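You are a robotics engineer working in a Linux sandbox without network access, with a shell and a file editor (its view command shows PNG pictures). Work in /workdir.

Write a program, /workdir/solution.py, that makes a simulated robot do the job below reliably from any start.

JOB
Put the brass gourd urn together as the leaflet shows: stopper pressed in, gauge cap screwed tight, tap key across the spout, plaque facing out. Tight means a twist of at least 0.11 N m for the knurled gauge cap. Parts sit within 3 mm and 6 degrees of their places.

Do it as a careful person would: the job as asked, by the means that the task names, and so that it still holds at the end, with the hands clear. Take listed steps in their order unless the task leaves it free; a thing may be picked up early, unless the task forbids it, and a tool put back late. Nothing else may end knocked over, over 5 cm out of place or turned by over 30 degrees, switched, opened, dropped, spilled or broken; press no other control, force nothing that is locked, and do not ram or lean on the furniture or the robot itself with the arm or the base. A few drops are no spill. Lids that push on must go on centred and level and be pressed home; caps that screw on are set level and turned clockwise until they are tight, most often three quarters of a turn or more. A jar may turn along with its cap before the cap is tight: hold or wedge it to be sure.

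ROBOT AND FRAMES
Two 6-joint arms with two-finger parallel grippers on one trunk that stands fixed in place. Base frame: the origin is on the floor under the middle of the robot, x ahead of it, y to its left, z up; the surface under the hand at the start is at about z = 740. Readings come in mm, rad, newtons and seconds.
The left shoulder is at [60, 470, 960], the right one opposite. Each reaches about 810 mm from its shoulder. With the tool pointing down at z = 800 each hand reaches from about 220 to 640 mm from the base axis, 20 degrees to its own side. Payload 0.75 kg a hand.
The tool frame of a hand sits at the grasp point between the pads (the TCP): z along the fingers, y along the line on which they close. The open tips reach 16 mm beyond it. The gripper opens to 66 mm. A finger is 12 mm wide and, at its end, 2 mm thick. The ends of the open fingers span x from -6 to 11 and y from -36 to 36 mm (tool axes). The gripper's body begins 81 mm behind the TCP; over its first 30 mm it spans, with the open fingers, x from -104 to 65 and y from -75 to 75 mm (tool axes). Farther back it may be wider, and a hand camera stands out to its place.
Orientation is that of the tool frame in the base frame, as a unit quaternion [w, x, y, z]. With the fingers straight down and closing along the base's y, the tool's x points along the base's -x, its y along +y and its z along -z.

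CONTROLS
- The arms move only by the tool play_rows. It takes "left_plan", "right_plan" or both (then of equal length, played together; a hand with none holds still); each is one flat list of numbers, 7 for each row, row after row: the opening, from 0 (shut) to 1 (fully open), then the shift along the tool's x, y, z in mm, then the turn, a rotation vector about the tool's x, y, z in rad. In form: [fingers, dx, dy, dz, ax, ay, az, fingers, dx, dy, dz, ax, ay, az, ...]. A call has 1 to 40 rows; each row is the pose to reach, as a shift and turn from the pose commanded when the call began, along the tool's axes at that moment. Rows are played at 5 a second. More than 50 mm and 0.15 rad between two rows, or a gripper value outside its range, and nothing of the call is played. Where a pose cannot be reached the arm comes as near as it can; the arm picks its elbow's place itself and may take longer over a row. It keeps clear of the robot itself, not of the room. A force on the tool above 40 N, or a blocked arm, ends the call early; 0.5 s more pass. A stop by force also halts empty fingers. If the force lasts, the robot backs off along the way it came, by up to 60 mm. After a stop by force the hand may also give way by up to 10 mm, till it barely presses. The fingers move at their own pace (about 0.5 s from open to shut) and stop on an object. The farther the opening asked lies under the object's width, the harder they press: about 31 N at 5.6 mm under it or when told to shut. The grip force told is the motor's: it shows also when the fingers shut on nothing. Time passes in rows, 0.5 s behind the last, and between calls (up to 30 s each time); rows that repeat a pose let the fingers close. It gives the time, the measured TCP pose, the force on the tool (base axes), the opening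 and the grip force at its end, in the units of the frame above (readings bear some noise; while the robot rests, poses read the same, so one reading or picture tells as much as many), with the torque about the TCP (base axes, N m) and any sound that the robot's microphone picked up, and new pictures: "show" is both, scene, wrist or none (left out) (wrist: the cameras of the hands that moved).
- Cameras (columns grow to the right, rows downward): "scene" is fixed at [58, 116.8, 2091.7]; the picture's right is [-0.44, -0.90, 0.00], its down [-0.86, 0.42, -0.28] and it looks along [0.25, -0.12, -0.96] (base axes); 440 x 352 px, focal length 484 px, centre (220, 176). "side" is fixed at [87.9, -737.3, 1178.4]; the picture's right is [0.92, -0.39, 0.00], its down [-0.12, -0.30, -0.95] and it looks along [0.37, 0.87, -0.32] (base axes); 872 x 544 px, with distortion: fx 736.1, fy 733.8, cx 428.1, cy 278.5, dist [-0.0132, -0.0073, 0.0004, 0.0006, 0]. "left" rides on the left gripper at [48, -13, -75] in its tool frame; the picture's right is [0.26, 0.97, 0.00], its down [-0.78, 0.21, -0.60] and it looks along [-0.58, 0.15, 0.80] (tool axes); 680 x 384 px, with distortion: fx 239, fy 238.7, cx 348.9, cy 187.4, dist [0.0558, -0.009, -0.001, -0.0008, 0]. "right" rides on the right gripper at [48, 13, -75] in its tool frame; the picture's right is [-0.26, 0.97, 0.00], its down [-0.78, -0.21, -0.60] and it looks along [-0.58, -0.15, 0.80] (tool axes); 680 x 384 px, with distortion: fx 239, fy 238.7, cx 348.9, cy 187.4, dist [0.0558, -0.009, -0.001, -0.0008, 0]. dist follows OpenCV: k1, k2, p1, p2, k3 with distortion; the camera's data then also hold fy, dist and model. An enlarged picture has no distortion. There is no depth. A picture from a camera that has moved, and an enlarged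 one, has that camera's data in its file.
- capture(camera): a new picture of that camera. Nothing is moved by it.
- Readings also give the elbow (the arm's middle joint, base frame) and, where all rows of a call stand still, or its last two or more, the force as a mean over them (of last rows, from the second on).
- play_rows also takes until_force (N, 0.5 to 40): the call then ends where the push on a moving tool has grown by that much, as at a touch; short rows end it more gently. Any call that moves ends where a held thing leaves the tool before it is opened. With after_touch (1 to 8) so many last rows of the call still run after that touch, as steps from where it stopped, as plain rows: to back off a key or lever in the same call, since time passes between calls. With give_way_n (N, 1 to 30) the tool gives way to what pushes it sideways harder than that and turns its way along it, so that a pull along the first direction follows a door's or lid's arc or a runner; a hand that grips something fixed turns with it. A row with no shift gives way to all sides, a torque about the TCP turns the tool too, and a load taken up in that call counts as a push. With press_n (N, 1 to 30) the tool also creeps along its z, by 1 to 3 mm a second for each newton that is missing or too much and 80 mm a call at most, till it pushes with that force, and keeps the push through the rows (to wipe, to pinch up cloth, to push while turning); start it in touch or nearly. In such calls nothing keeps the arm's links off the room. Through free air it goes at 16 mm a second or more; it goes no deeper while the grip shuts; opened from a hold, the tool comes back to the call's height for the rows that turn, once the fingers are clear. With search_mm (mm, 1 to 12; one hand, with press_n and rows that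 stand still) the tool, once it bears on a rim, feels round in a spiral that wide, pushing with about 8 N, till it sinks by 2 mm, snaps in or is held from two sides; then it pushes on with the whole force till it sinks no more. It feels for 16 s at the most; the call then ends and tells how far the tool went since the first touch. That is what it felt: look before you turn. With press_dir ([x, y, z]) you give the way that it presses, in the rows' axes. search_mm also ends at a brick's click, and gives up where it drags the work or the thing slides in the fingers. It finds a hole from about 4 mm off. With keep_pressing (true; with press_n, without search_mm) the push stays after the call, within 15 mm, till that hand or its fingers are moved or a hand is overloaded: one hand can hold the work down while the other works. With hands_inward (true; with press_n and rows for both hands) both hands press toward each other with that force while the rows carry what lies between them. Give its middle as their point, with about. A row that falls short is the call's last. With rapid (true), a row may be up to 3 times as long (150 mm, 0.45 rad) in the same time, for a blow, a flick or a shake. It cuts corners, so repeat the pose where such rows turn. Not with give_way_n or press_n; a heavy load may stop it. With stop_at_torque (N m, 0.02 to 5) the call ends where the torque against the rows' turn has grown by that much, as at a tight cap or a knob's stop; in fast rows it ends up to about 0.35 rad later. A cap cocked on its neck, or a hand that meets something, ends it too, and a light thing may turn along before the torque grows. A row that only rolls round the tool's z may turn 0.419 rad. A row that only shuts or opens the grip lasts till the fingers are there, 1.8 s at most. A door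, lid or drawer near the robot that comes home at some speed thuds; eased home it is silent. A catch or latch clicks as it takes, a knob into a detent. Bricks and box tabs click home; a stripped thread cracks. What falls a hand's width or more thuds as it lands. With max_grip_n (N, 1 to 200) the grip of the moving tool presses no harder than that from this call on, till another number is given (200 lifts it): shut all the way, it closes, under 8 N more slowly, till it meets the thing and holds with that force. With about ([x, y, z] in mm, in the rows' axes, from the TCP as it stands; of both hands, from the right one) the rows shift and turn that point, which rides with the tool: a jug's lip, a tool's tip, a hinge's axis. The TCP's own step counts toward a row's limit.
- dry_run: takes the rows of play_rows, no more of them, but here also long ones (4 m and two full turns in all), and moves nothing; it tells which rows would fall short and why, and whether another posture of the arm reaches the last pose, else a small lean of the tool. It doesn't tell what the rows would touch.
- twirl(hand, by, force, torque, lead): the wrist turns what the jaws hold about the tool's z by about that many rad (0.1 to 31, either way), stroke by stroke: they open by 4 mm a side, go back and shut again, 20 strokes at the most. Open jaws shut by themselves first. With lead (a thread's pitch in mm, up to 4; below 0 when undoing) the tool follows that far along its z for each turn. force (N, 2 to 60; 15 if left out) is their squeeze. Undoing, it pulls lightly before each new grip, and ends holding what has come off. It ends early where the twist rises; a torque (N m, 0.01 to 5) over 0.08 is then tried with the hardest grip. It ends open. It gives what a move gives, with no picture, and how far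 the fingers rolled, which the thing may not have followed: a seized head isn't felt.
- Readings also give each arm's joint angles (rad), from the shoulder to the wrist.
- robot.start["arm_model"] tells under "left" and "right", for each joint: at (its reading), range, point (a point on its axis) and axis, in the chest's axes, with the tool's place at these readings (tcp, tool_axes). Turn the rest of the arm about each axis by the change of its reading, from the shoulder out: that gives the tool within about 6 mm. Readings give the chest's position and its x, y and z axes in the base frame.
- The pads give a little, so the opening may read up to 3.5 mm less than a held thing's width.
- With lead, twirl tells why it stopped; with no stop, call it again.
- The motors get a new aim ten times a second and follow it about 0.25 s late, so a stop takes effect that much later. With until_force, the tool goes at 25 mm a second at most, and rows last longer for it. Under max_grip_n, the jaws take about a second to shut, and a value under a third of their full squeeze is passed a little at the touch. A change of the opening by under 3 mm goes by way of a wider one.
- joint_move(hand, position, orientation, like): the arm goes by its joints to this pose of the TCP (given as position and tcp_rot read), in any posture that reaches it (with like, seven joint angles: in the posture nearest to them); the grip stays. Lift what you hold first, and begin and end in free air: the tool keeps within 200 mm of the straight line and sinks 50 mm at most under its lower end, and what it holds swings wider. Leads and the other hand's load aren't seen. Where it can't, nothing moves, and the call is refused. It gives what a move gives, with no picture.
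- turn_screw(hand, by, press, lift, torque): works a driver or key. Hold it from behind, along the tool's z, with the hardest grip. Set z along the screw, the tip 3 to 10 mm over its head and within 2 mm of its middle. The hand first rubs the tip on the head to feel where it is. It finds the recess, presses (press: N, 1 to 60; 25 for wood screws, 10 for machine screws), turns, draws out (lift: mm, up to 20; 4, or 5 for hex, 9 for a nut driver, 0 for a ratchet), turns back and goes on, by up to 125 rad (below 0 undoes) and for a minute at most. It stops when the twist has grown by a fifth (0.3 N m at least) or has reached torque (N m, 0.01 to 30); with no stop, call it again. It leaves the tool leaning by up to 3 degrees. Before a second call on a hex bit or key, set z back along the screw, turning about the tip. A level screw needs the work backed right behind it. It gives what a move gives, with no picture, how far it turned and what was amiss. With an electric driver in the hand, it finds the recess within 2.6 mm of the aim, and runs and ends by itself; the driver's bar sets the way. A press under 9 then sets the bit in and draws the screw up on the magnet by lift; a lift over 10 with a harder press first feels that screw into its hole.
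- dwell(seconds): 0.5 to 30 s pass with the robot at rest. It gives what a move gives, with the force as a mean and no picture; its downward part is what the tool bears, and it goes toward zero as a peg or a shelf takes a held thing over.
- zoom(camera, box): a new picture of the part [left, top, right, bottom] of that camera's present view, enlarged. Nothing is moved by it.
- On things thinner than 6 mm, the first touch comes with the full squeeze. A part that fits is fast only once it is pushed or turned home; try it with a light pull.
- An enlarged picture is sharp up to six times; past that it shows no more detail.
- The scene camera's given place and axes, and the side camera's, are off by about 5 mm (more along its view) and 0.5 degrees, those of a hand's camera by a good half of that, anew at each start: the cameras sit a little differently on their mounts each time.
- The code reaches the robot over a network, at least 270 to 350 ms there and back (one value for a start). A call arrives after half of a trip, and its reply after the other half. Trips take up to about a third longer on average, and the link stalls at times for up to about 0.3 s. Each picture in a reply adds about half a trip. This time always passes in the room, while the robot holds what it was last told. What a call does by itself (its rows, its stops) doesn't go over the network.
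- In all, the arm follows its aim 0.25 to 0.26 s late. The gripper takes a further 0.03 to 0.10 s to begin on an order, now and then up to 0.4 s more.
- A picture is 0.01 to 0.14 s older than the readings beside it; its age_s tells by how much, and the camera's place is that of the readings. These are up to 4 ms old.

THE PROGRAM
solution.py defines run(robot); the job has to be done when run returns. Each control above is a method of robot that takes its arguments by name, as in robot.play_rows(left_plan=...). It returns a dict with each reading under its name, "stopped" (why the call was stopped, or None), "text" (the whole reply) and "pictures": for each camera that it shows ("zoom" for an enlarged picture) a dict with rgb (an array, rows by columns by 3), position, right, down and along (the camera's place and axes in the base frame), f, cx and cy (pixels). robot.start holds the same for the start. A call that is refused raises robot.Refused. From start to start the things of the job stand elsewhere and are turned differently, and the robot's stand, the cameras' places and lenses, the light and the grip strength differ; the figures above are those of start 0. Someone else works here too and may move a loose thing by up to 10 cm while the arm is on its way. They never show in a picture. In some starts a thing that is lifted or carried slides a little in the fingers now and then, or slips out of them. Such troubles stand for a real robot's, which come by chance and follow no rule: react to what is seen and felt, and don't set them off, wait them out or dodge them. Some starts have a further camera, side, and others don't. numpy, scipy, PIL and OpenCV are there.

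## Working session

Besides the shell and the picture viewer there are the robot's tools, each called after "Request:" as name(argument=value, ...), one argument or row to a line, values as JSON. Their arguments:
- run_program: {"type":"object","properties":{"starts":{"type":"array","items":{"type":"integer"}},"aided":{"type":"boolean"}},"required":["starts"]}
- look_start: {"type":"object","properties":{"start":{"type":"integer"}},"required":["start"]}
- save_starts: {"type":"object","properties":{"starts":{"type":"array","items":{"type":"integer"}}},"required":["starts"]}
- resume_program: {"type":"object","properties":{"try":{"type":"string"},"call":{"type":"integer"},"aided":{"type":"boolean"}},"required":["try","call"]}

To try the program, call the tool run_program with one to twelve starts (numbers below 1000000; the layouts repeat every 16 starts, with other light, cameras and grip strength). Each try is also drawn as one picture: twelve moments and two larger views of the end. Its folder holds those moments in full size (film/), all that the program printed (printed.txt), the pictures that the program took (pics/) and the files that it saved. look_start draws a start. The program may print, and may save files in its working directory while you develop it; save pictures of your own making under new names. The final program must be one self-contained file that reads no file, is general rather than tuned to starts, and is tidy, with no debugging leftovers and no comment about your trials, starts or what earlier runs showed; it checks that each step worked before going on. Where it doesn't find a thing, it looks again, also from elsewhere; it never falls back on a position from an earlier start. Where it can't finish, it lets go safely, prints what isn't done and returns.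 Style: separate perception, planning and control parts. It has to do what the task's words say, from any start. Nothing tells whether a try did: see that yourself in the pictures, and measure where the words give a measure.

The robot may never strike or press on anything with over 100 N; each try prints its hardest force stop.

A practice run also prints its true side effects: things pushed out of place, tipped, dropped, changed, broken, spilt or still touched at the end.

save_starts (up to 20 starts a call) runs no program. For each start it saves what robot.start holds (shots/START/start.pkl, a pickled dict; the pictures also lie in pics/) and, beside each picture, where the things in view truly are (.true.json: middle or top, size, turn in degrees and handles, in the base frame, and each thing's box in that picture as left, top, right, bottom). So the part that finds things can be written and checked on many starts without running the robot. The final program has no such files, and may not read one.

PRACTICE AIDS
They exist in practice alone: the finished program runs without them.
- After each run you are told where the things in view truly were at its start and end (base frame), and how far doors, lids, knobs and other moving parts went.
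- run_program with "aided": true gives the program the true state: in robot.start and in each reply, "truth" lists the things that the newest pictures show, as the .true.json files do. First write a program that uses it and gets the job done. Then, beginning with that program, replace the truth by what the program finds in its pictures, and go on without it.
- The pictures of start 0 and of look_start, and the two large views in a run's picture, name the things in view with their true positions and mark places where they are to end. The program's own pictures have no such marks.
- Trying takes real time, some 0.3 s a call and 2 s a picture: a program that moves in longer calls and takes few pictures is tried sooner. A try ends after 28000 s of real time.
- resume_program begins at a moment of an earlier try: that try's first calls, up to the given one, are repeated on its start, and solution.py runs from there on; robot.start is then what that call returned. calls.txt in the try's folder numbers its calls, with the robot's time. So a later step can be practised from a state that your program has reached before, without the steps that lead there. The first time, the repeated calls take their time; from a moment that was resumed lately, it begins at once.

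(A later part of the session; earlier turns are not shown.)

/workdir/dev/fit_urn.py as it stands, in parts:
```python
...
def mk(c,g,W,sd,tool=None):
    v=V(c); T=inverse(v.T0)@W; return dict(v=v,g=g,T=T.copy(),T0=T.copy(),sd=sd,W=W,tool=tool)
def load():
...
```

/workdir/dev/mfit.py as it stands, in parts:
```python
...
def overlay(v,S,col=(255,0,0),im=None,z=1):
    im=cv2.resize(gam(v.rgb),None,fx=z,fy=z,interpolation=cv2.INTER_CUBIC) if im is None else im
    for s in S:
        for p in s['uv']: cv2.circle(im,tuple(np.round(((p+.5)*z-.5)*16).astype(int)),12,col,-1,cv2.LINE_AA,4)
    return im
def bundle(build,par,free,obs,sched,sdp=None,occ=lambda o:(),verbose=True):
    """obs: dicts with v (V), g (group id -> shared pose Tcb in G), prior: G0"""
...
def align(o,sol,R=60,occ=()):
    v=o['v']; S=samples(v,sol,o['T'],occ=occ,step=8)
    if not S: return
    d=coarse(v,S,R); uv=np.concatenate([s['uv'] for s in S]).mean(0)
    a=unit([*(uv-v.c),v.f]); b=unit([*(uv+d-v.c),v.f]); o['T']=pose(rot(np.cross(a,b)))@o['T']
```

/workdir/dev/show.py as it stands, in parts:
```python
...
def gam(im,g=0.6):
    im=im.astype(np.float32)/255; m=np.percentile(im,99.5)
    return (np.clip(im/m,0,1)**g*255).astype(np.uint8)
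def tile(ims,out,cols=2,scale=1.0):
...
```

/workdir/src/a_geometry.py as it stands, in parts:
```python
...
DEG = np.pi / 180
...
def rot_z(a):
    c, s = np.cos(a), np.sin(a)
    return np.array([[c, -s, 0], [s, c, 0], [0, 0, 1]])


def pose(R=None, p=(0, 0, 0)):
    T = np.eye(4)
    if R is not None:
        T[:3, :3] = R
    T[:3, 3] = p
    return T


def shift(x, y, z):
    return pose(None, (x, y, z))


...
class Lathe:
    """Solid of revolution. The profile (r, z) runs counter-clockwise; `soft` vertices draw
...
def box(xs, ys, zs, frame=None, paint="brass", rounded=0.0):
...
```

```bash
cd /workdir && cat dev/fit_urn.py dev/fit_urn2.py dev/f4.py dev/show.py dev/rect.py mont.py summ.py; cat solution.py
```

```text
from mfit import *
from kin0 import read_pose
ZB=[30,36,44,52,60,70,80,90,100,108,116,122,128]
par=dict(pr=78,ph=20,pc=2,nr=30.5,ni=28.5,nz=148,lr=36.5,lz=137,lz0=133,tx=96,tr=12.2,ti=9,tz=70.5,tz0=43.5,pz=58,pipr=5,sx=125.5,sr=4.7,sz=42.5,
 gx=99.5,gr=10,gi=8,gz=117,fr=14.5,fz=108,fz0=103,cr=11,ci=9,cz=57.5,cz0=41,aw=4,az0=102,az1=107,bz0=40,bz1=45)
for z in ZB: par[f'b{z}']=70*np.sqrt(1-((z-78)/60)**2)
fingers=[Block([(x,s*y,z) for x,y,z in [(-9,30,19),(14,30,19),(-9,40,19),(14,40,19),(-28,30,-70),(30,30,-70),(-28,68,-70),(30,68,-70),(-24,66,-45),(26,66,-45)]]) for s in (1,-1)]
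def build(p):
    g=type('o',(),p)
    body=[(0,g.ph),(34,g.ph)]+[(p[f'b{z}'],z) for z in ZB]+[(g.lr-2,g.lz0-1),(0,g.lz0-1)]
    G=shift(g.gx,0,0); Tt=shift(0,-g.tx,0); H=pose(rot_x(np.pi/2),(0,0,g.pz))
    return [Lathe([(0,0),(g.pr,0),(g.pr,g.ph-g.pc),(g.pr-g.pc,g.ph),(0,g.ph)]),Lathe(body,soft=[1,len(body)-2]),
      Lathe([(g.ni,125),(g.lr,125),(g.lr,g.lz),(g.nr,g.lz),(g.nr,g.nz),(g.ni,g.nz)],soft=[0,1]),
      Lathe([(0,g.tz0),(g.tr,g.tz0),(g.tr,g.tz),(g.ti,g.tz),(7.5,g.tz-3),(7.5,g.tz0+2),(0,g.tz0+2)],Tt,marks=[3],soft=[5]),
      Lathe([(0,55),(g.pipr,55),(g.pipr,g.tx-g.tr+1),(0,g.tx-g.tr+1)],H,soft=[1,2]),
      Lathe([(0,g.tx+g.tr-1),(g.sr,g.tx+g.tr-1),(g.sr,g.sx-8),(0,g.sx-8)],H,soft=[1,2]),
      Lathe([(0,g.sz),(g.sr,g.sz),(g.sr,g.pz-7),(0,g.pz-7)],shift(0,-g.sx,0),soft=[2]),
      Lathe([(7,g.fz0),(g.fr,g.fz0),(g.fr,g.fz),(g.gr,g.fz),(g.gr,g.gz),(g.gi,g.gz),(7,g.gz-2)],G,marks=[5]),
      Lathe([(0,g.cz0),(g.cr,g.cz0),(g.cr,g.cz),(g.ci,g.cz),(7,g.cz-3),(7,g.cz0+2),(0,g.cz0+2)],G,marks=[3],soft=[5]),
      box((55,g.gx-g.fr+1),(-g.aw,g.aw),(g.az0,g.az1)),box((50,g.gx-g.cr+1),(-g.aw,g.aw),(g.bz0,g.bz1))]
def urnT(t,off=(6.5,-28.5)):
    R=rot_z(np.radians(t['yaw'])); return pose(R,np.array([*t['centre'][:2],740])-R@[*off,0])
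def mk(c,g,W,sd,tool=None):
    v=V(c); T=inverse(v.T0)@W; return dict(v=v,g=g,T=T.copy(),T0=T.copy(),sd=sd,W=W,tool=tool)
def load():
    obs=[]
    for s in (3,6,14,5):
        P,T=pickle.load(open(f'../runs/005_start{s}/geo.pkl','rb')); W=urnT(T['brass gourd urn'])
        for n in ('urn','tap','gauge','holder','neck'): obs.append(mk(P[n],f's{s}',W,[10,10,10,.01,.01,.01]))
    log,T=pickle.load(open('../runs/006_start5/log.pkl','rb')); W=urnT(T['urn']); k=0
    for l in log:
        if l[0]=='move': last=l; k+=1
        elif l[2] in('full','zoom'):
            o=mk(l[3],f'h{k}',W,[30,30,30,.1,.1,.1],read_pose(last[3],l[1])); o['mv']=last; o['kind']=l[2]; obs.append(o)
    return obs
occ=lambda o:[(fingers,inverse(o['v'].T0)@o['tool'])] if o['tool'] is not None else []
if __name__=='__main__':
    obs=load(); seen=set(); sol=build(par)
    for o in obs:
        if o['g'] not in seen: seen.add(o['g']); align(o,sol,50,occ(o))
    first=[o for o in obs if o.get('kind')=='full']+obs[0:20:5]
    bundle(build,par,[],first,[(12,3,0),(8,2,0),(6,1.5,0)],occ=occ)
    tile([overlay(o['v'],o['S']) for o in [first[i] for i in (0,3,4,5,15,17)]],'/tmp/m.png',2)
    pickle.dump({o['g']:o['T'] for o in first},open('urnposes.pkl','wb'))
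from mfit import *
from fit_urn import fingers,urnT,mk,load,occ
ZB=[28,32,36,44,52,60,70,80,90,100,108,116,122,128]
par,_=pickle.load(open('urn1.pkl','rb')); par.pop('b30')
par.update(b28=48,b32=52.5,b36=56.8,aw=4,ci=9.3,lz0=130,bz0=46,bz1=51,az0=104,az1=109,gi=7.6,hx=108.5,hw=29.2,hz0=4,hz1=11,wz=27,w0=93.5,w1=106.5,wi=26,wo=29,li=21.5,ha=-135,b0=44)
def build(p):
    g=type('o',(),p)
    body=[(0,g.ph-1),(g.b0,g.ph-1),(g.b0,24)]+[(p[f'b{z}'],z) for z in ZB]+[(g.lr-2,131),(0,131)]
    G=shift(g.gx,0,0); Tt=shift(0,-g.tx,0); H=pose(rot_x(np.pi/2),(0,0,g.pz)); K=pose(rot_z(g.ha*DEG))
    S=[Lathe([(0,0),(g.pr,0),(g.pr,g.ph-g.pc),(g.pr-g.pc,g.ph),(0,g.ph)]),Lathe(body,soft=[1,len(body)-2]),
      Lathe([(g.ni,g.lz0),(g.lr,g.lz0),(g.lr,g.lz),(g.nr,g.lz),(g.nr,g.nz),(g.ni,g.nz)],soft=[0]),
      Lathe([(0,g.tz0),(g.tr,g.tz0),(g.tr,g.tz),(g.ti,g.tz),(7.5,g.tz-3),(7.5,g.tz0+2),(0,g.tz0+2)],Tt,marks=[3],soft=[5]),
      Lathe([(0,55),(g.pipr,55),(g.pipr,g.tx-g.tr+1),(0,g.tx-g.tr+1)],H,soft=[1,2]),
      Lathe([(0,g.tx+g.tr-1),(g.sr,g.tx+g.tr-1),(g.sr,g.sx-8),(0,g.sx-8)],H,soft=[1,2]),
      Lathe([(0,g.sz),(g.sr,g.sz),(g.sr,g.pz-7),(0,g.pz-7)],shift(0,-g.sx,0),soft=[2]),
      Lathe([(6.8,g.fz0),(g.fr,g.fz0),(g.fr,g.fz),(g.gr,g.fz),(g.gr,g.gz),(g.gi,g.gz),(6.8,g.gz-2)],G,marks=[5]),
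      Lathe([(0,g.cz0),(g.cr,g.cz0),(g.cr,g.cz),(g.ci,g.cz),(7,g.cz-3),(7,g.cz0+2),(0,g.cz0+2)],G,marks=[3],soft=[5]),
      box((55,g.gx-g.fr+1),(-g.aw,g.aw),(g.az0,g.az1)),box((50,g.gx-g.cr+1),(-g.aw,g.aw),(g.bz0,g.bz1)),
      box((60,g.hx),(-g.hw,g.hw),(g.hz0,g.hz1),K)]
    for s in (1,-1):
        S.append(box((g.w0,g.w1),(s*g.wi,s*g.wo),(g.hz1,g.wz),K))
        for x,d in ((g.w0,1),(g.w1,-1)):
            S.append(Block([(x+d*t,s*y,z) for t,z in ((0,g.hz1),(3,g.hz1),(3,g.wz-7),(1,g.wz),(0,g.wz)) for y in (g.li,g.wi)],K))
    return S
if __name__=='__main__':
    obs=load(); sol=build(par); _,Ts=pickle.load(open('urn1.pkl','rb'))
    side=obs[:20]
    for o in side: o['T']=Ts[o['g']].copy()
    free=[n for n in par if n not in('nz',)]
    bundle(build,par,free,side,[(8,3,0),(8,2,1),(6,1.5,1),(4,1.5,1)],occ=occ)
    for o in side[::5]: print(np.round(to_six(inverse(o['T0'])@o['T'])*[1,1,1,57.3,57.3,57.3],1))
    sol=build(par)
    first=[o for o in obs if o.get('kind')=='full']
    for o in first: align(o,sol,40,occ(o))
    bundle(build,par,[],first,[(10,3,0),(8,2,0),(6,1.5,0),(4,1.,0)],occ=occ)
    for o in first:
        true=o['W']@inverse(o['T'])@inverse(o['v'].T0)@o['tool']
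        print(o['mv'][1][0],np.round(to_six(inverse(o['tool'])@true)*[1,1,1,57.3,57.3,57.3],1),np.round(np.sqrt(np.diag(o['C']))*[1,1,1,57.3,57.3,57.3],1),round(np.mean(o['w']>.5),2))
    pickle.dump((par,{o['g']:o['T'] for o in first+side[::5]}),open('urn2.pkl','wb'))
from fit_urn2 import *
from kin0 import Kin,read_q,read_pose
from scipy.optimize import least_squares
par,Ts=pickle.load(open('urn2.pkl','rb')); obs=load()[20:]; sol=build(par)
for o in obs: o['T']=Ts[o['g']].copy()
G={}
for o in obs: G.setdefault(o['g'],o)
G=list(G.values())
bundle(build,par,[],obs,[(6,1.5,0),(4,1.,0),(4,1.,0)],occ=occ,verbose=False)
def grav(k,q):
    def U(q):
        T=k.fk(q); W=T[:3,3]-T[:3,2]*k.L3; E=k.S+rot_z(k.sg*q[0])@rot_y(q[1])@[60,0,300]
        return 9.81e-3*(0.8*(0.7*E[2])+0.75*(0.5*E[2]+0.5*W[2])+0.7*(T[2,3]-T[2,2]*130-T[2,0]*10))
    return np.array([-(U(q+1e-4*e)-U(q))/1e-4 for e in np.eye(6)])
def model(x,o,mode):
    h=o['mv'][1]; k=Kin(h); x=x[:18] if h=='left' else x[18:36]
    camread=o['v'].T0; tool=o['tool']; q=k.ik(tool,read_q(o['mv'][3],h))
    if 'g' not in o or 'grav' not in o: o['grav']=grav(k,q)
    return k.fk(q+x[:6]+x[12:18]*o['grav'])@inverse(k.fk(q))@camread@from_six(x[6:12])
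def res(x,mode,raw=False):
    out=[]
    for o in G:
        W=o['W']@shift(*x[36:39])@pose(rot_z(x[39])); T=inverse(model(x,o,mode))@W
        e=to_six(inverse(o['T'])@T); C=o['C']+np.diag([.1,.1,.1,1e-6,1e-6,1e-6])
        out.append(np.linalg.solve(np.linalg.cholesky(C),e) if not raw else to_six(inverse(inverse(T)@inverse(o['v'].T0)@o['tool'])@inverse(o['T'])@inverse(o['v'].T0)@o['tool']))
    if raw: return np.array(out)
    sd=np.array(([.05]*6+[3,3,3,.006,.006,.006]+[1e-6,.005,.005,.05,.05,.05])*2+[1,1,.3,.01])
    return np.concatenate(out+[x/sd*.5])
x=least_squares(res,np.zeros(40),args=(0,),loss='cauchy',f_scale=1.5,x_scale='jac').x
np.set_printoptions(suppress=True,linewidth=150)
for h in (0,18): print(np.degrees(x[h:h+6]).round(2),x[h+6:h+9].round(1),np.degrees(x[h+9:h+12]).round(2),np.degrees(x[h+12:h+18]).round(2))
print(x[36:].round(2))
R=res(x,0,True)
for o,r in zip(G,R): print(o['mv'][1][0],(r*[1,1,1,57.3,57.3,57.3]).round(1),read_q(o['mv'][3],o['mv'][1]).round(2),o['grav'][1:].round(1))
import pickle,sys,numpy as np,cv2
def gam(im,g=0.6):
    im=im.astype(np.float32)/255; m=np.percentile(im,99.5)
    return (np.clip(im/m,0,1)**g*255).astype(np.uint8)
def tile(ims,out,cols=2,scale=1.0):
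    H=max(i.shape[0] for i in ims); W=max(i.shape[1] for i in ims); rows=-(-len(ims)//cols)
    M=np.zeros((H*rows,W*cols,3),np.uint8)
    for k,i in enumerate(ims):
        if i.ndim==2: i=np.dstack([i]*3)
        M[(k//cols)*H:(k//cols)*H+i.shape[0],(k%cols)*W:(k%cols)*W+i.shape[1]]=i
    if scale!=1: M=cv2.resize(M,None,fx=scale,fy=scale,interpolation=cv2.INTER_AREA)
    cv2.imwrite(out,M[...,::-1])
from show import *
def rect(c,O,ex,xr,zr,res,grid=10,ez=(0,0,1)):
    xs=np.arange(xr[0],xr[1],res); zs=np.arange(zr[1],zr[0],-res)
    X,Z=np.meshgrid(xs,zs); P=np.array(O)+X[...,None]*np.array(ex)+Z[...,None]*np.array(ez)
    d=P-c['position']; z=d@c['along']
    u=c['cx']+c['f']*(d@c['right'])/z-.5; v=c['cy']+c['f']*(d@c['down'])/z-.5
    im=cv2.remap(gam(c['rgb']),u.astype(np.float32),v.astype(np.float32),cv2.INTER_CUBIC)
    ov=im.copy()
    for x in range(int(np.ceil(xr[0]/grid))*grid,int(xr[1]),grid):
        k=int(round((x-xr[0])/res)); cv2.line(ov,(k,0),(k,im.shape[0]),(0,0,255) if x else (255,0,0),1); cv2.putText(im,str(x),(k+1,im.shape[0]-3),0,0.35,(255,0,0),1)
    for zz in range(int(np.ceil(zr[0]/grid))*grid,int(zr[1]),grid):
        k=int(round((zr[1]-zz)/res)); cv2.line(ov,(0,k),(im.shape[1],k),(0,0,255),1); cv2.putText(im,str(zz),(1,k-2),0,0.35,(255,0,0),1)
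    return cv2.addWeighted(im,0.75,ov,0.25,0)
def perp(c,O):
    d=np.array(O)-c['position']; d[2]=0; d/=np.linalg.norm(d); return np.array([d[1],-d[0],0])
import sys
from PIL import Image
def mont(files,out,cols=2,scale=1.0):
    ims=[Image.open(f).convert('RGB') for f in files]
    W=max(i.size[0] for i in ims); H=max(i.size[1] for i in ims)
    rows=(len(ims)+cols-1)//cols
    M=Image.new('RGB',(W*cols,H*rows))
    for i,im in enumerate(ims): M.paste(im,((i%cols)*W,(i//cols)*H))
    if scale!=1: M=M.resize((int(M.size[0]*scale),int(M.size[1]*scale)),Image.LANCZOS)
    M.save(out)
if __name__=='__main__':
    mont(sys.argv[4:],sys.argv[1],int(sys.argv[2]),float(sys.argv[3]))
import json,glob,pickle,numpy as np
from PIL import Image
names=['brass gourd urn','riser stem','herb basket','spreader disc','brass dome','brass stopper','tap key','sight tube','knurled gauge cap','red tea plaque','gourd urn leaflet']
for s in range(16):
    T={}
    for f in glob.glob(f'shots/{s}/pics/*.true.json'):
        for t in json.load(open(f))['things']: T[t['name']]=t
    st=pickle.load(open(f'shots/{s}/start.pkl','rb'))
    print(s,list(st['pictures']),st['left_position'],st['right_position'],st['chest position'], st['chest axes'][0], st['pictures']['scene']['position'], st['pictures']['scene']['f'])
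    print('   ',' | '.join(f"{n.split()[-1]} {T[n]['centre'][0]:.0f},{T[n]['centre'][1]:.0f},{T[n]['foot_top_z'][0]:.0f} y{T[n]['yaw']:.0f}" if n in T else n+' ??' for n in names))
    print('   ',[T[n]['size'] for n in names if n in T][:10] if s<3 else '', [n for n in T if n not in names])
ims=[Image.open(f'shots/{s}/pics/000_scene.png') for s in range(16)]
W,H=ims[0].size
M=Image.new('RGB',(W*4,H*4))
for i,im in enumerate(ims): M.paste(im,((i%4)*W,(i//4)*H))
M.save('/tmp/m.png')
import sys; sys.path.insert(0,'/workdir/dev')
from kin0 import *
def run(robot):
    log=[]; A={h:Arm(robot,h,log) for h in ('left','right')}
    T={t['name'].split()[-1]:t for t in robot.start['truth']}
    U=np.array(T['urn']['centre']); U[2]=740; U=U-Rz(np.radians(T['urn']['yaw']))@[6.5,-28.5,0]
    park={h:A[h].k.ik(A[h].tool([230,-400*A[h].k.sg,1130],20)) for h in A}
    for h in A:
        a=A[h]; t=a.cmd.copy(); t[2,3]=max(t[2,3],1060); a.line(t); a.joints(park[h])
    def zs(a,tag,cam,P,size):
        c=robot.start['pictures'][cam]; uv,z=proj(c,P); hh=size*c['f']/z/2; H,W=c['rgb'].shape[:2]; w=hh*W/H
        a.shot(tag,[max(0,uv[0]-w),max(0,uv[1]-hh),min(W,uv[0]+w),min(H,uv[1]+hh)],cam=cam)
    a=A['right']
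    zs(a,'inside','scene',U+[0,0,100],120); zs(a,'top','scene',U+[0,0,60],280)
    c=robot.start['pictures']['side']; P=np.array([430,-200,985.]); d=P-c['position']; az=np.arctan2(d[1],d[0])
    for k in (0,90,180):
        R=Rz(az-np.radians(k))@np.diag([-1,1,-1]); q=a.k.ik(pose(R,P),a.q)
        if q is None: print('no',k); continue
        a.joints(q,hold=5); zs(a,f'grip{k}','side',P+[0,0,90],260); zs(a,f'tip{k}','side',P+[0,0,30],110)
    a.joints(park['right'])
    a=A['left']; u=unit((U-a.k.S)*[1,1,0])
    q=a.k.ik(a.tool(U+u*15+[0,0,200],42,0,170),a.q); a.joints(q,hold=5); a.shot('in',[0,0,680,384]); a.shot('inz',[260,120,440,260])
    a.joints(park['left'])
    pickle.dump((log,T),open('log.pkl','wb'))
```

View /workdir/start0/pics/000_side.png

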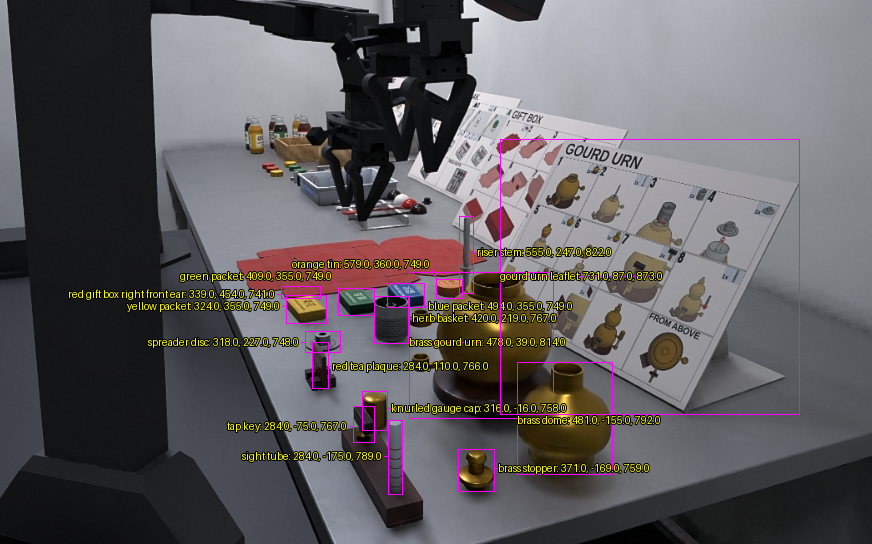

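View /workdir/start0/pics/000_scene.png

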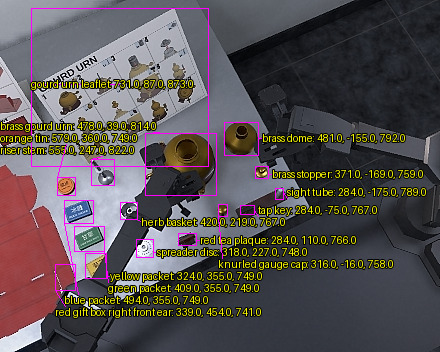

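```bash
cd /workdir/dev && python -c "
from show import *
for s in (3,6,14,5):
    P,T=pickle.load(open(f'../runs/005_start{s}/geo.pkl','rb')); print(s,list(P), [ (k,round(v['f'])) for k,v in P.items()][:3], P['urn']['position'])
P,T=pickle.load(open(f'../runs/005_start3/geo.pkl','rb'))
for n,t in T.items(): print(n,t)
ims=[]
for s in (3,6):
    P,T=pickle.load(open(f'../runs/005_start{s}/geo.pkl','rb'))
    ims+=[gam(P[n]['rgb'])[:,200:672] for n in ('stem','basket','disc','dome','stopper','key','tube','cap','plaque')]
tile(ims,'/tmp/m.png',6,0.55)
"
```

```text
3 ['urn', 'stem', 'basket', 'disc', 'dome', 'stopper', 'key', 'tube', 'cap', 'plaque', 'tap', 'gauge', 'holder', 'neck'] [('urn', 1829), ('stem', 2661), ('basket', 4418)] [-245.1  407.2 1182.1]
6 ['urn', 'stem', 'basket', 'disc', 'dome', 'stopper', 'key', 'tube', 'cap', 'plaque', 'tap', 'gauge', 'holder', 'neck'] [('urn', 1838), ('stem', 1890), ('basket', 4374)] [  48.7  766.2 1125.2]
14 ['urn', 'stem', 'basket', 'disc', 'dome', 'stopper', 'key', 'tube', 'cap', 'plaque', 'tap', 'gauge', 'holder', 'neck'] [('urn', 1849), ('stem', 2786), ('basket', 4439)] [  94.  -750.9 1065.6]
5 ['urn', 'stem', 'basket', 'disc', 'dome', 'stopper', 'key', 'tube', 'cap', 'plaque', 'tap', 'gauge', 'holder', 'neck'] [('urn', 1819), ('stem', 2894), ('basket', 4252)] [ 361.4 -836.6 1184.7]
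brass gourd urn {'name': 'brass gourd urn', 'centre': [430.0, -72.0, 814.0], 'size': [207.0, 209.0, 148.0], 'yaw': -93.0, 'tilt': 0, 'foot_top_z': [740.0, 888.0]}
riser stem {'name': 'riser stem', 'centre': [584.0, -139.0, 822.0], 'size': [46.0, 46.0, 165.0], 'yaw': 1.0, 'tilt': 0, 'foot_top_z': [740.0, 905.0]}
herb basket {'name': 'herb basket', 'centre': [462.0, 102.0, 767.0], 'size': [50.0, 50.0, 55.0], 'yaw': -178.0, 'tilt': 0, 'foot_top_z': [740.0, 795.0]}
spreader disc {'name': 'spreader disc', 'centre': [349.0, 115.0, 748.0], 'size': [50.0, 50.0, 17.0], 'yaw': -101.0, 'tilt': 0, 'foot_top_z': [740.0, 757.0]}
brass dome {'name': 'brass dome', 'centre': [544.0, -258.0, 792.0], 'size': [98.0, 96.0, 104.0], 'yaw': 94.0, 'tilt': 0, 'foot_top_z': [740.0, 844.0]}
tap key {'name': 'tap key', 'centre': [284.0, -175.0, 767.0], 'size': [40.0, 14.0, 47.0], 'yaw': -90.0, 'tilt': 0, 'foot_top_z': [744.0, 791.0]}
sight tube {'name': 'sight tube', 'centre': [284.0, -275.0, 789.0], 'size': [12.0, 12.0, 90.0], 'yaw': 90.0, 'tilt': 0, 'foot_top_z': [744.0, 834.0]}
red tea plaque {'name': 'red tea plaque', 'centre': [284.0, 10.0, 766.0], 'size': [50.0, 6.0, 44.0], 'yaw': -90.0, 'tilt': 0, 'foot_top_z': [744.0, 788.0]}
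brass stopper {'name': 'brass stopper', 'centre': [433.0, -220.0, 759.0], 'size': [36.0, 36.0, 39.0], 'yaw': -111.0, 'tilt': 0, 'foot_top_z': [740.0, 779.0]}
knurled gauge cap {'name': 'knurled gauge cap', 'centre': [270.0, -101.0, 758.0], 'size': [27.0, 26.0, 37.0], 'yaw': -78.0, 'tilt': 0, 'foot_top_z': [740.0, 777.0]}
yellow packet {'name': 'yellow packet', 'centre': [324.0, 255.0, 749.0], 'size': [70.0, 44.0, 18.0], 'yaw': -86.0, 'tilt': 0, 'foot_top_z': [740.0, 758.0]}
green packet {'name': 'green packet', 'centre': [409.0, 255.0, 749.0], 'size': [70.0, 44.0, 18.0], 'yaw': -90.0, 'tilt': 0, 'foot_top_z': [740.0, 758.0]}
blue packet {'name': 'blue packet', 'centre': [494.0, 255.0, 749.0], 'size': [70.0, 44.0, 18.0], 'yaw': -94.0, 'tilt': 0, 'foot_top_z': [740.0, 758.0]}
red gift box right front ear {'name': 'red gift box right front ear', 'centre': [339.0, 354.0, 741.0], 'handles': [[317.0, 358.0, 741.0]], 'moves': 'turns', 'axis': [0.0, 1.0, 0.0], 'pivot': [369.0, 353.0, 741.0], 'now': -0.0, 'shut_open': [90.0, 0.0]}
orange tin {'name': 'orange tin', 'centre': [579.0, 260.0, 749.0], 'size': [50.0, 50.0, 18.0], 'yaw': -90.0, 'tilt': 0, 'foot_top_z': [740.0, 758.0]}
red gift box right side {'name': 'red gift box right side', 'centre': [434.0, 354.0, 741.0], 'moves': 'turns', 'axis': [-1.0, 0.0, 0.0], 'pivot': [434.0, 378.0, 741.0], 'now': 0.0, 'shut_open': [90.0, 0.0]}
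```

View /tmp/m.png

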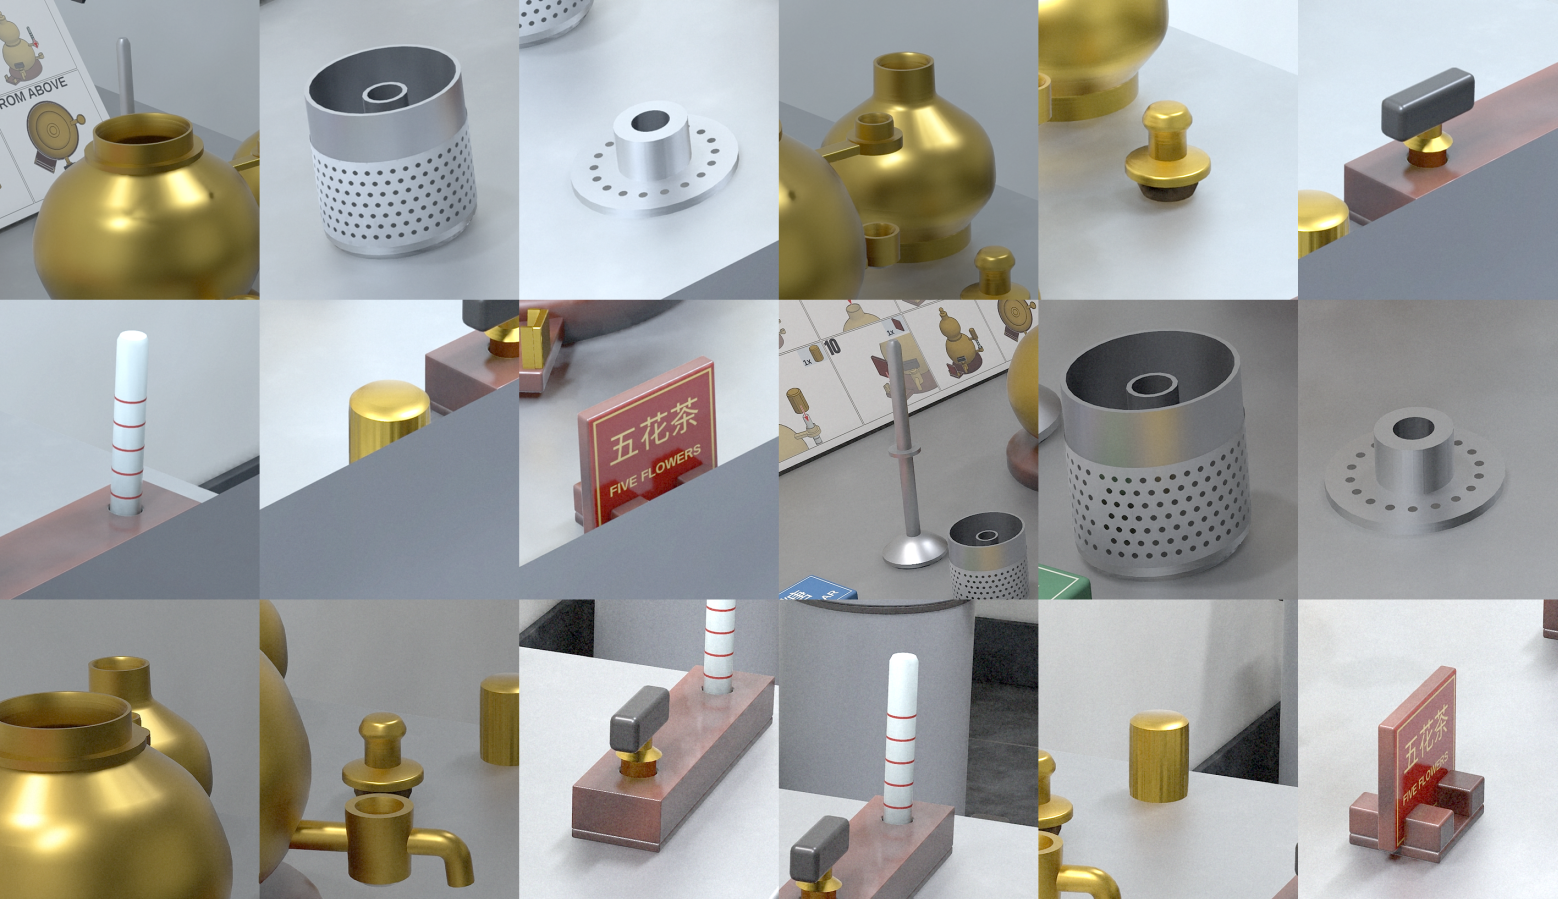

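```bash
cd /workdir/dev && cat > fit_parts.py <<'EOF'
from mfit import *
from fit_urn import mk
import sys
def o_(p): return type('o',(),p)
def stem(p):
    g=o_(p); return [Lathe([(0,0),(g.f0,0),(g.fr,g.fz0),(g.fr,g.fz),(g.cr,g.cz),(g.r,g.cz2),(g.r,g.k0),(g.kr,g.k0),(g.kr,g.k1),(g.r,g.k1),(g.r,g.t0),(g.tr,165),(0,165)],soft=[5,6,9])]
def basket(p):
    g=o_(p); return [Lathe([(5.8,0),(g.r0,0),(g.r,g.z0),(g.r,g.mz),(g.r,55),(g.ri,55),(g.ri,3),(g.tr,3),(g.tr,g.tz),(g.ti,g.tz)],marks=[3])]
def disc(p):
    g=o_(p); return [Lathe([(g.ti,0),(g.r,0),(g.r,g.z),(g.hr,g.z),(g.hr,g.hz),(g.ti,g.hz)])]
ZD=[16,20,25,31,37,44,52,60,68,76,82]
def dome(p):
    g=o_(p); return [Lathe([(31,0),(g.sr,0),(g.sr,g.sz)]+[(p[f'b{z}'],z) for z in ZD]+[(g.nr,g.nz),(g.nr,104),(g.ni,104),(g.ni-1,100),(g.ni-1,70),(31,20)],marks=[2])]
def stopper(p):
    g=o_(p); return [Lathe([(0,0),(g.c0,0),(g.c1,g.z0),(g.fr,g.z0),(g.fr,g.z1),(g.fr2,g.z2),(g.sr,g.z3),(g.sr,g.z4),(g.kr,g.z5),(g.kr,g.z6),(g.tr,g.z7),(0,g.z8)],soft=[5,6,7,8,9,10])]
def cap(p):
    g=o_(p); return [Lathe([(0,0),(g.r,0),(g.r,g.z0),(g.r1,g.z1),(0,g.z2)],marks=[2])]
def rack(p):
    g=o_(p); return [box((g.x0,g.x1),(-g.w,g.w),(-4,g.h)),
      Lathe([(0,g.h-1),(g.pr,g.h-1),(g.pr,g.pz),(g.cr,g.pz),(g.cr,g.cz),(g.nr,g.nz),(g.nr,g.hz0+1),(0,g.hz0+1)],soft=[1,5,6]),
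      box((-g.hl,g.hl),(-g.hw,g.hw),(g.hz0,g.hz1),rounded=3.0),
      Lathe([(0,g.h-1),(g.tr,g.h-1)]+[(g.tr,g.m0+10*k) for k in range(5)]+[(g.tr,g.tz),(g.tt,90),(0,90)],shift(100,0,0),marks=range(2,7))]
def plaque(p):
    g=o_(p); S=[box((-g.l,g.l),(-g.t,g.t),(0,g.h)),box((-g.sl,g.sl),(-g.sw,g.sw),(-4,g.bz))]
    for a in (1,-1):
        for b in (1,-1): S.append(box((a*g.sl,a*g.si),(b*g.sw,b*g.sj),(g.bz,g.sz)))
    return S
M=dict(stem=(stem,dict(f0=21,fr=23,fz0=2,fz=4,cr=8,cz=14,cz2=17,r=5,k0=81,k1=84,kr=11,t0=160,tr=3)),
 basket=(basket,dict(r0=23,r=25,z0=2,mz=37,ri=23.5,tr=7.2,ti=5.8,tz=50)),
 disc=(disc,dict(ti=5.8,r=25,z=3,hr=11,hz=17)),
 dome=(dome,dict(sr=35,sz=12,nr=16,nz=87,ni=13.5,**{f'b{z}':r for z,r in zip(ZD,[37,42,46,48.5,49,48,45,40,33,25,19])})),
 stopper=(stopper,dict(c0=10,c1=13,z0=10,fr=18,z1=13,fr2=13,z2=15.5,sr=8,z3=17.5,z4=28,kr=10.3,z5=31,z6=34,tr=7,z7=38,z8=39)),
 cap=(cap,dict(r=13.3,z0=34,r1=10,z1=36,z2=37)),
 key=(rack,dict(x0=-18,x1=118,w=15,h=18,pr=7,pz=26,cr=9,cz=27,nr=6,nz=31,hz0=33,hz1=47,hl=20,hw=5.5,tr=6,m0=21,tz=87,tt=4)),
 plaque=(plaque,dict(l=25,t=3,h=44,sl=20,sw=16,bz=0,si=8,sj=3.7,sz=12)))
D={s:pickle.load(open(f'../runs/005_start{s}/geo.pkl','rb')) for s in (3,6,14,5)}
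def run(n,starts=(3,6,14,5)):
    b,par=M[n]; obs=[]
    for s in starts:
        P,T=D[s]; t=[v for k,v in T.items() if k.endswith(n)][0]
        W=pose(rot_z(t['yaw']*DEG),[*t['centre'][:2],t['foot_top_z'][0]])
        for m in ([n] if n!='key' else ['key','tube']): obs.append(mk(P[m],s,W,[8,8,8,.006,.006,.006]))
    seen=set()
    for o in obs:
        if o['g'] not in seen: seen.add(o['g']); align(o,b(par),110)
    bundle(b,par,[],obs,[(14,4,0),(10,3,0)],verbose=False)
    print(n); bundle(b,par,list(par),obs,[(12,3,1),(8,2,1),(6,1.5,1),(4,1.5,1),(4,1.5,0)],verbose=False); bundle(b,par,list(par),obs,[(4,1.5,1)])
    return [overlay(o['v'],o['S'])[:,200:672] for o in obs]
if __name__=='__main__':
    ims=[]
    for n in sys.argv[1:]: ims+=run(n)
    tile(ims,'/tmp/m.png',4,0.7)
EOF
python fit_parts.py stem basket disc dome
```

```text
stem
f0=14.74(±1.4), fr=23.21, fz0=2.87(±0.4), fz=2.90(±0.4), cr=4.95(±0.6), cz=13.96(±0.6), cz2=16.06(±2.0), r=4.97, k0=80.65(±0.3), k1=83.72(±0.3), kr=10.93, t0=160.06(±0.5), tr=2.07(±0.3)
support [0.43, 0.92, 0.82, 0.56]
basket
r0=22.41(±0.2), r=24.88, z0=3.55(±0.1), mz=37.85, ri=23.25, tr=7.13, ti=5.60, tz=50.04
support [0.97, 0.94, 0.26, 0.76]
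disc
ti=5.66, r=24.90, z=3.02, hr=10.95, hz=17.06
support [0.82, 0.82, 0.68, 0.89]
dome
sr=35.13, sz=11.93, nr=16.51, nz=87.66(±0.5), ni=14.70, b16=38.48(±0.2), b20=41.48(±0.2), b25=45.61, b31=48.66, b37=49.41, b44=48.99, b52=47.96, b60=44.60, b68=37.61, b76=27.13(±0.2), b82=19.12(±0.2)
support [0.76, 0.54, 0.98, 0.98]
```

View /tmp/m.png

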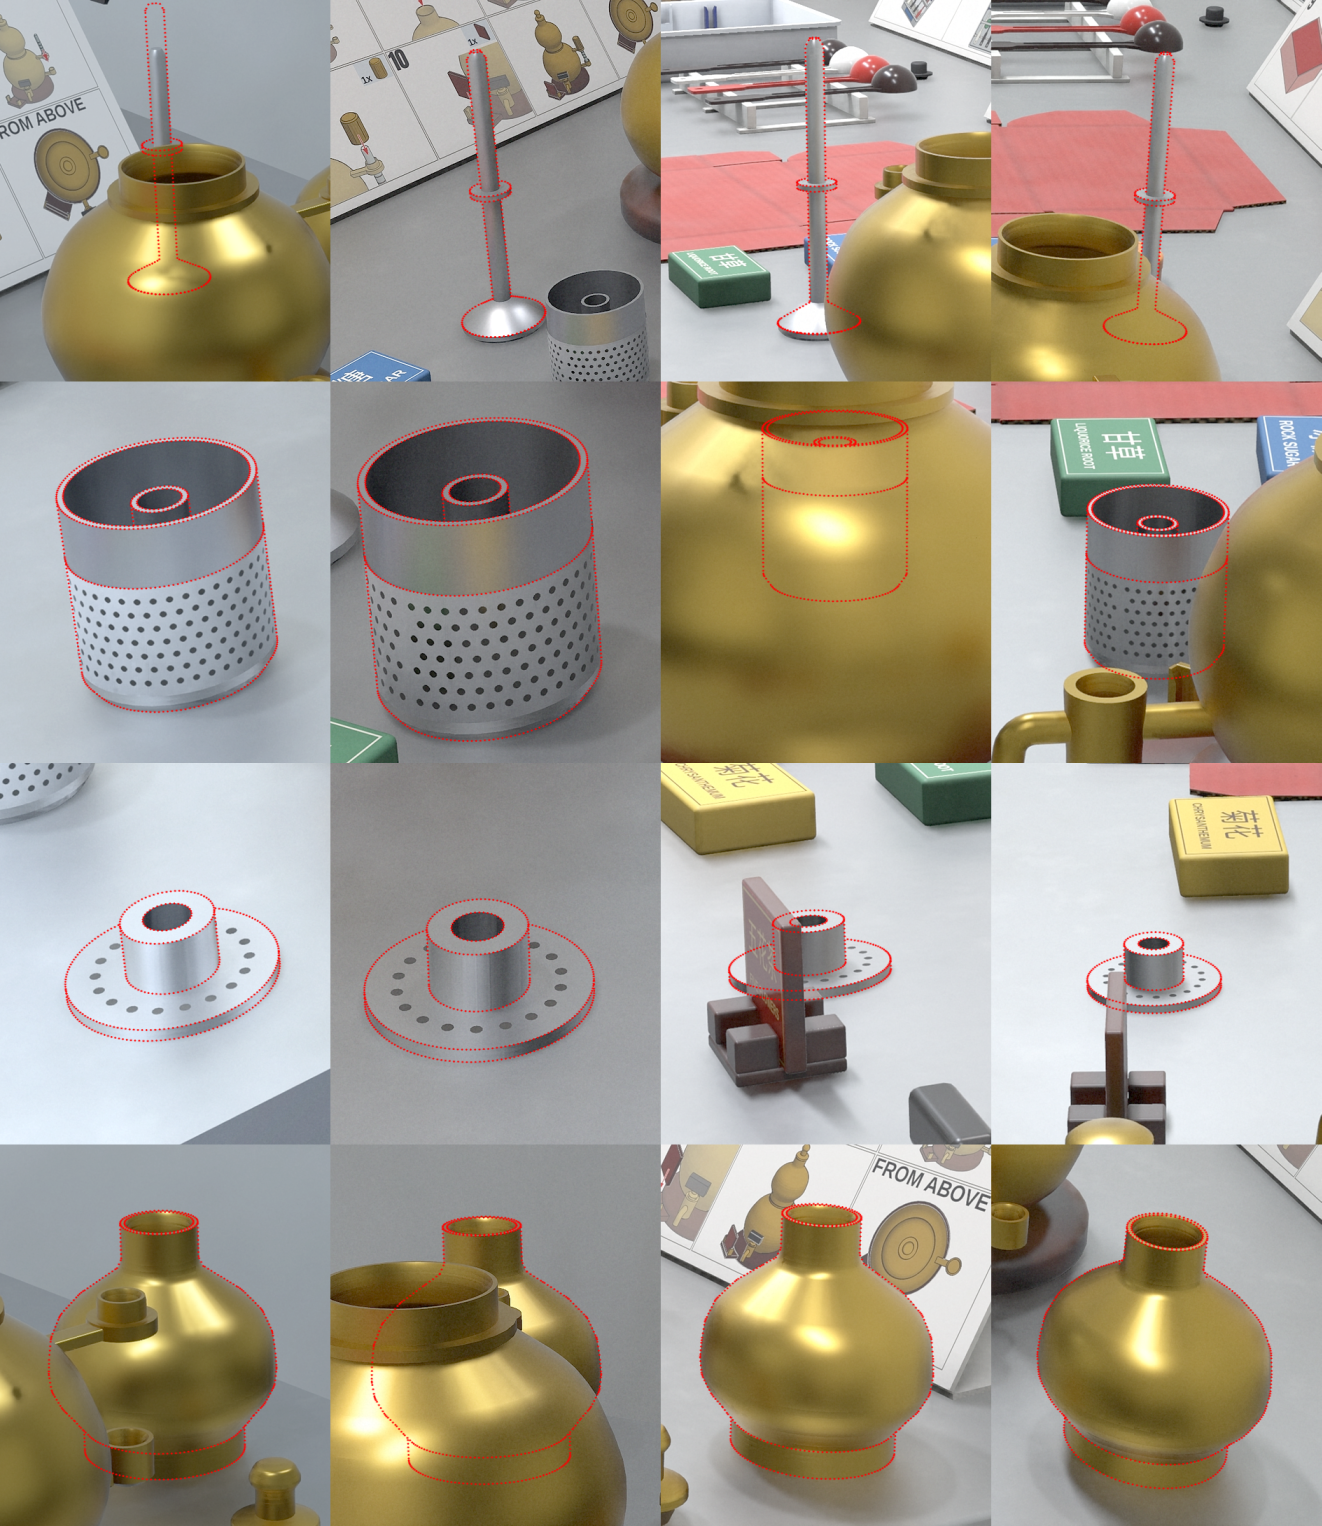

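```bash
cd /workdir/dev && python fit_parts.py stopper cap key plaque
```

```text
stopper
c0=10.97, c1=15.32(±0.2), z0=9.87, fr=17.85, z1=13.62, fr2=13.13(±1.8), z2=15.80(±0.9), sr=7.93, z3=17.50(±2.0), z4=27.71(±0.2), kr=10.32, z5=31.43(±0.2), z6=33.29(±0.3), tr=8.04, z7=37.45(±0.2), z8=39.00(±2.0)
support [0.99, 0.92, 0.96, 0.93]
cap
r=13.64, z0=34.92(±0.2), r1=10.84(±0.3), z1=37.06(±0.3), z2=37.00(±2.0)
support [0.61, 1.0, 0.99, 0.92]
key
x0=-21.65, x1=122.75, w=17.27, h=17.92, pr=6.95, pz=26.67(±2.0), cr=9.05, cz=26.09(±0.2), nr=5.07, nz=29.38(±0.3), hz0=33.24, hz1=48.41, hl=20.22, hw=5.98, tr=6.03, m0=16.89, tz=85.07(±1.4), tt=6.17
support [0.51, 0.66, 0.84, 0.82, 0.79, 0.8, 0.87, 0.84]
plaque
l=24.40, t=3.07, h=42.93(±0.2), sl=18.89, sw=15.82, bz=-4.02, si=7.18, sj=2.42(±0.2), sz=9.35
support [0.47, 0.92, 0.97, 0.86]
```

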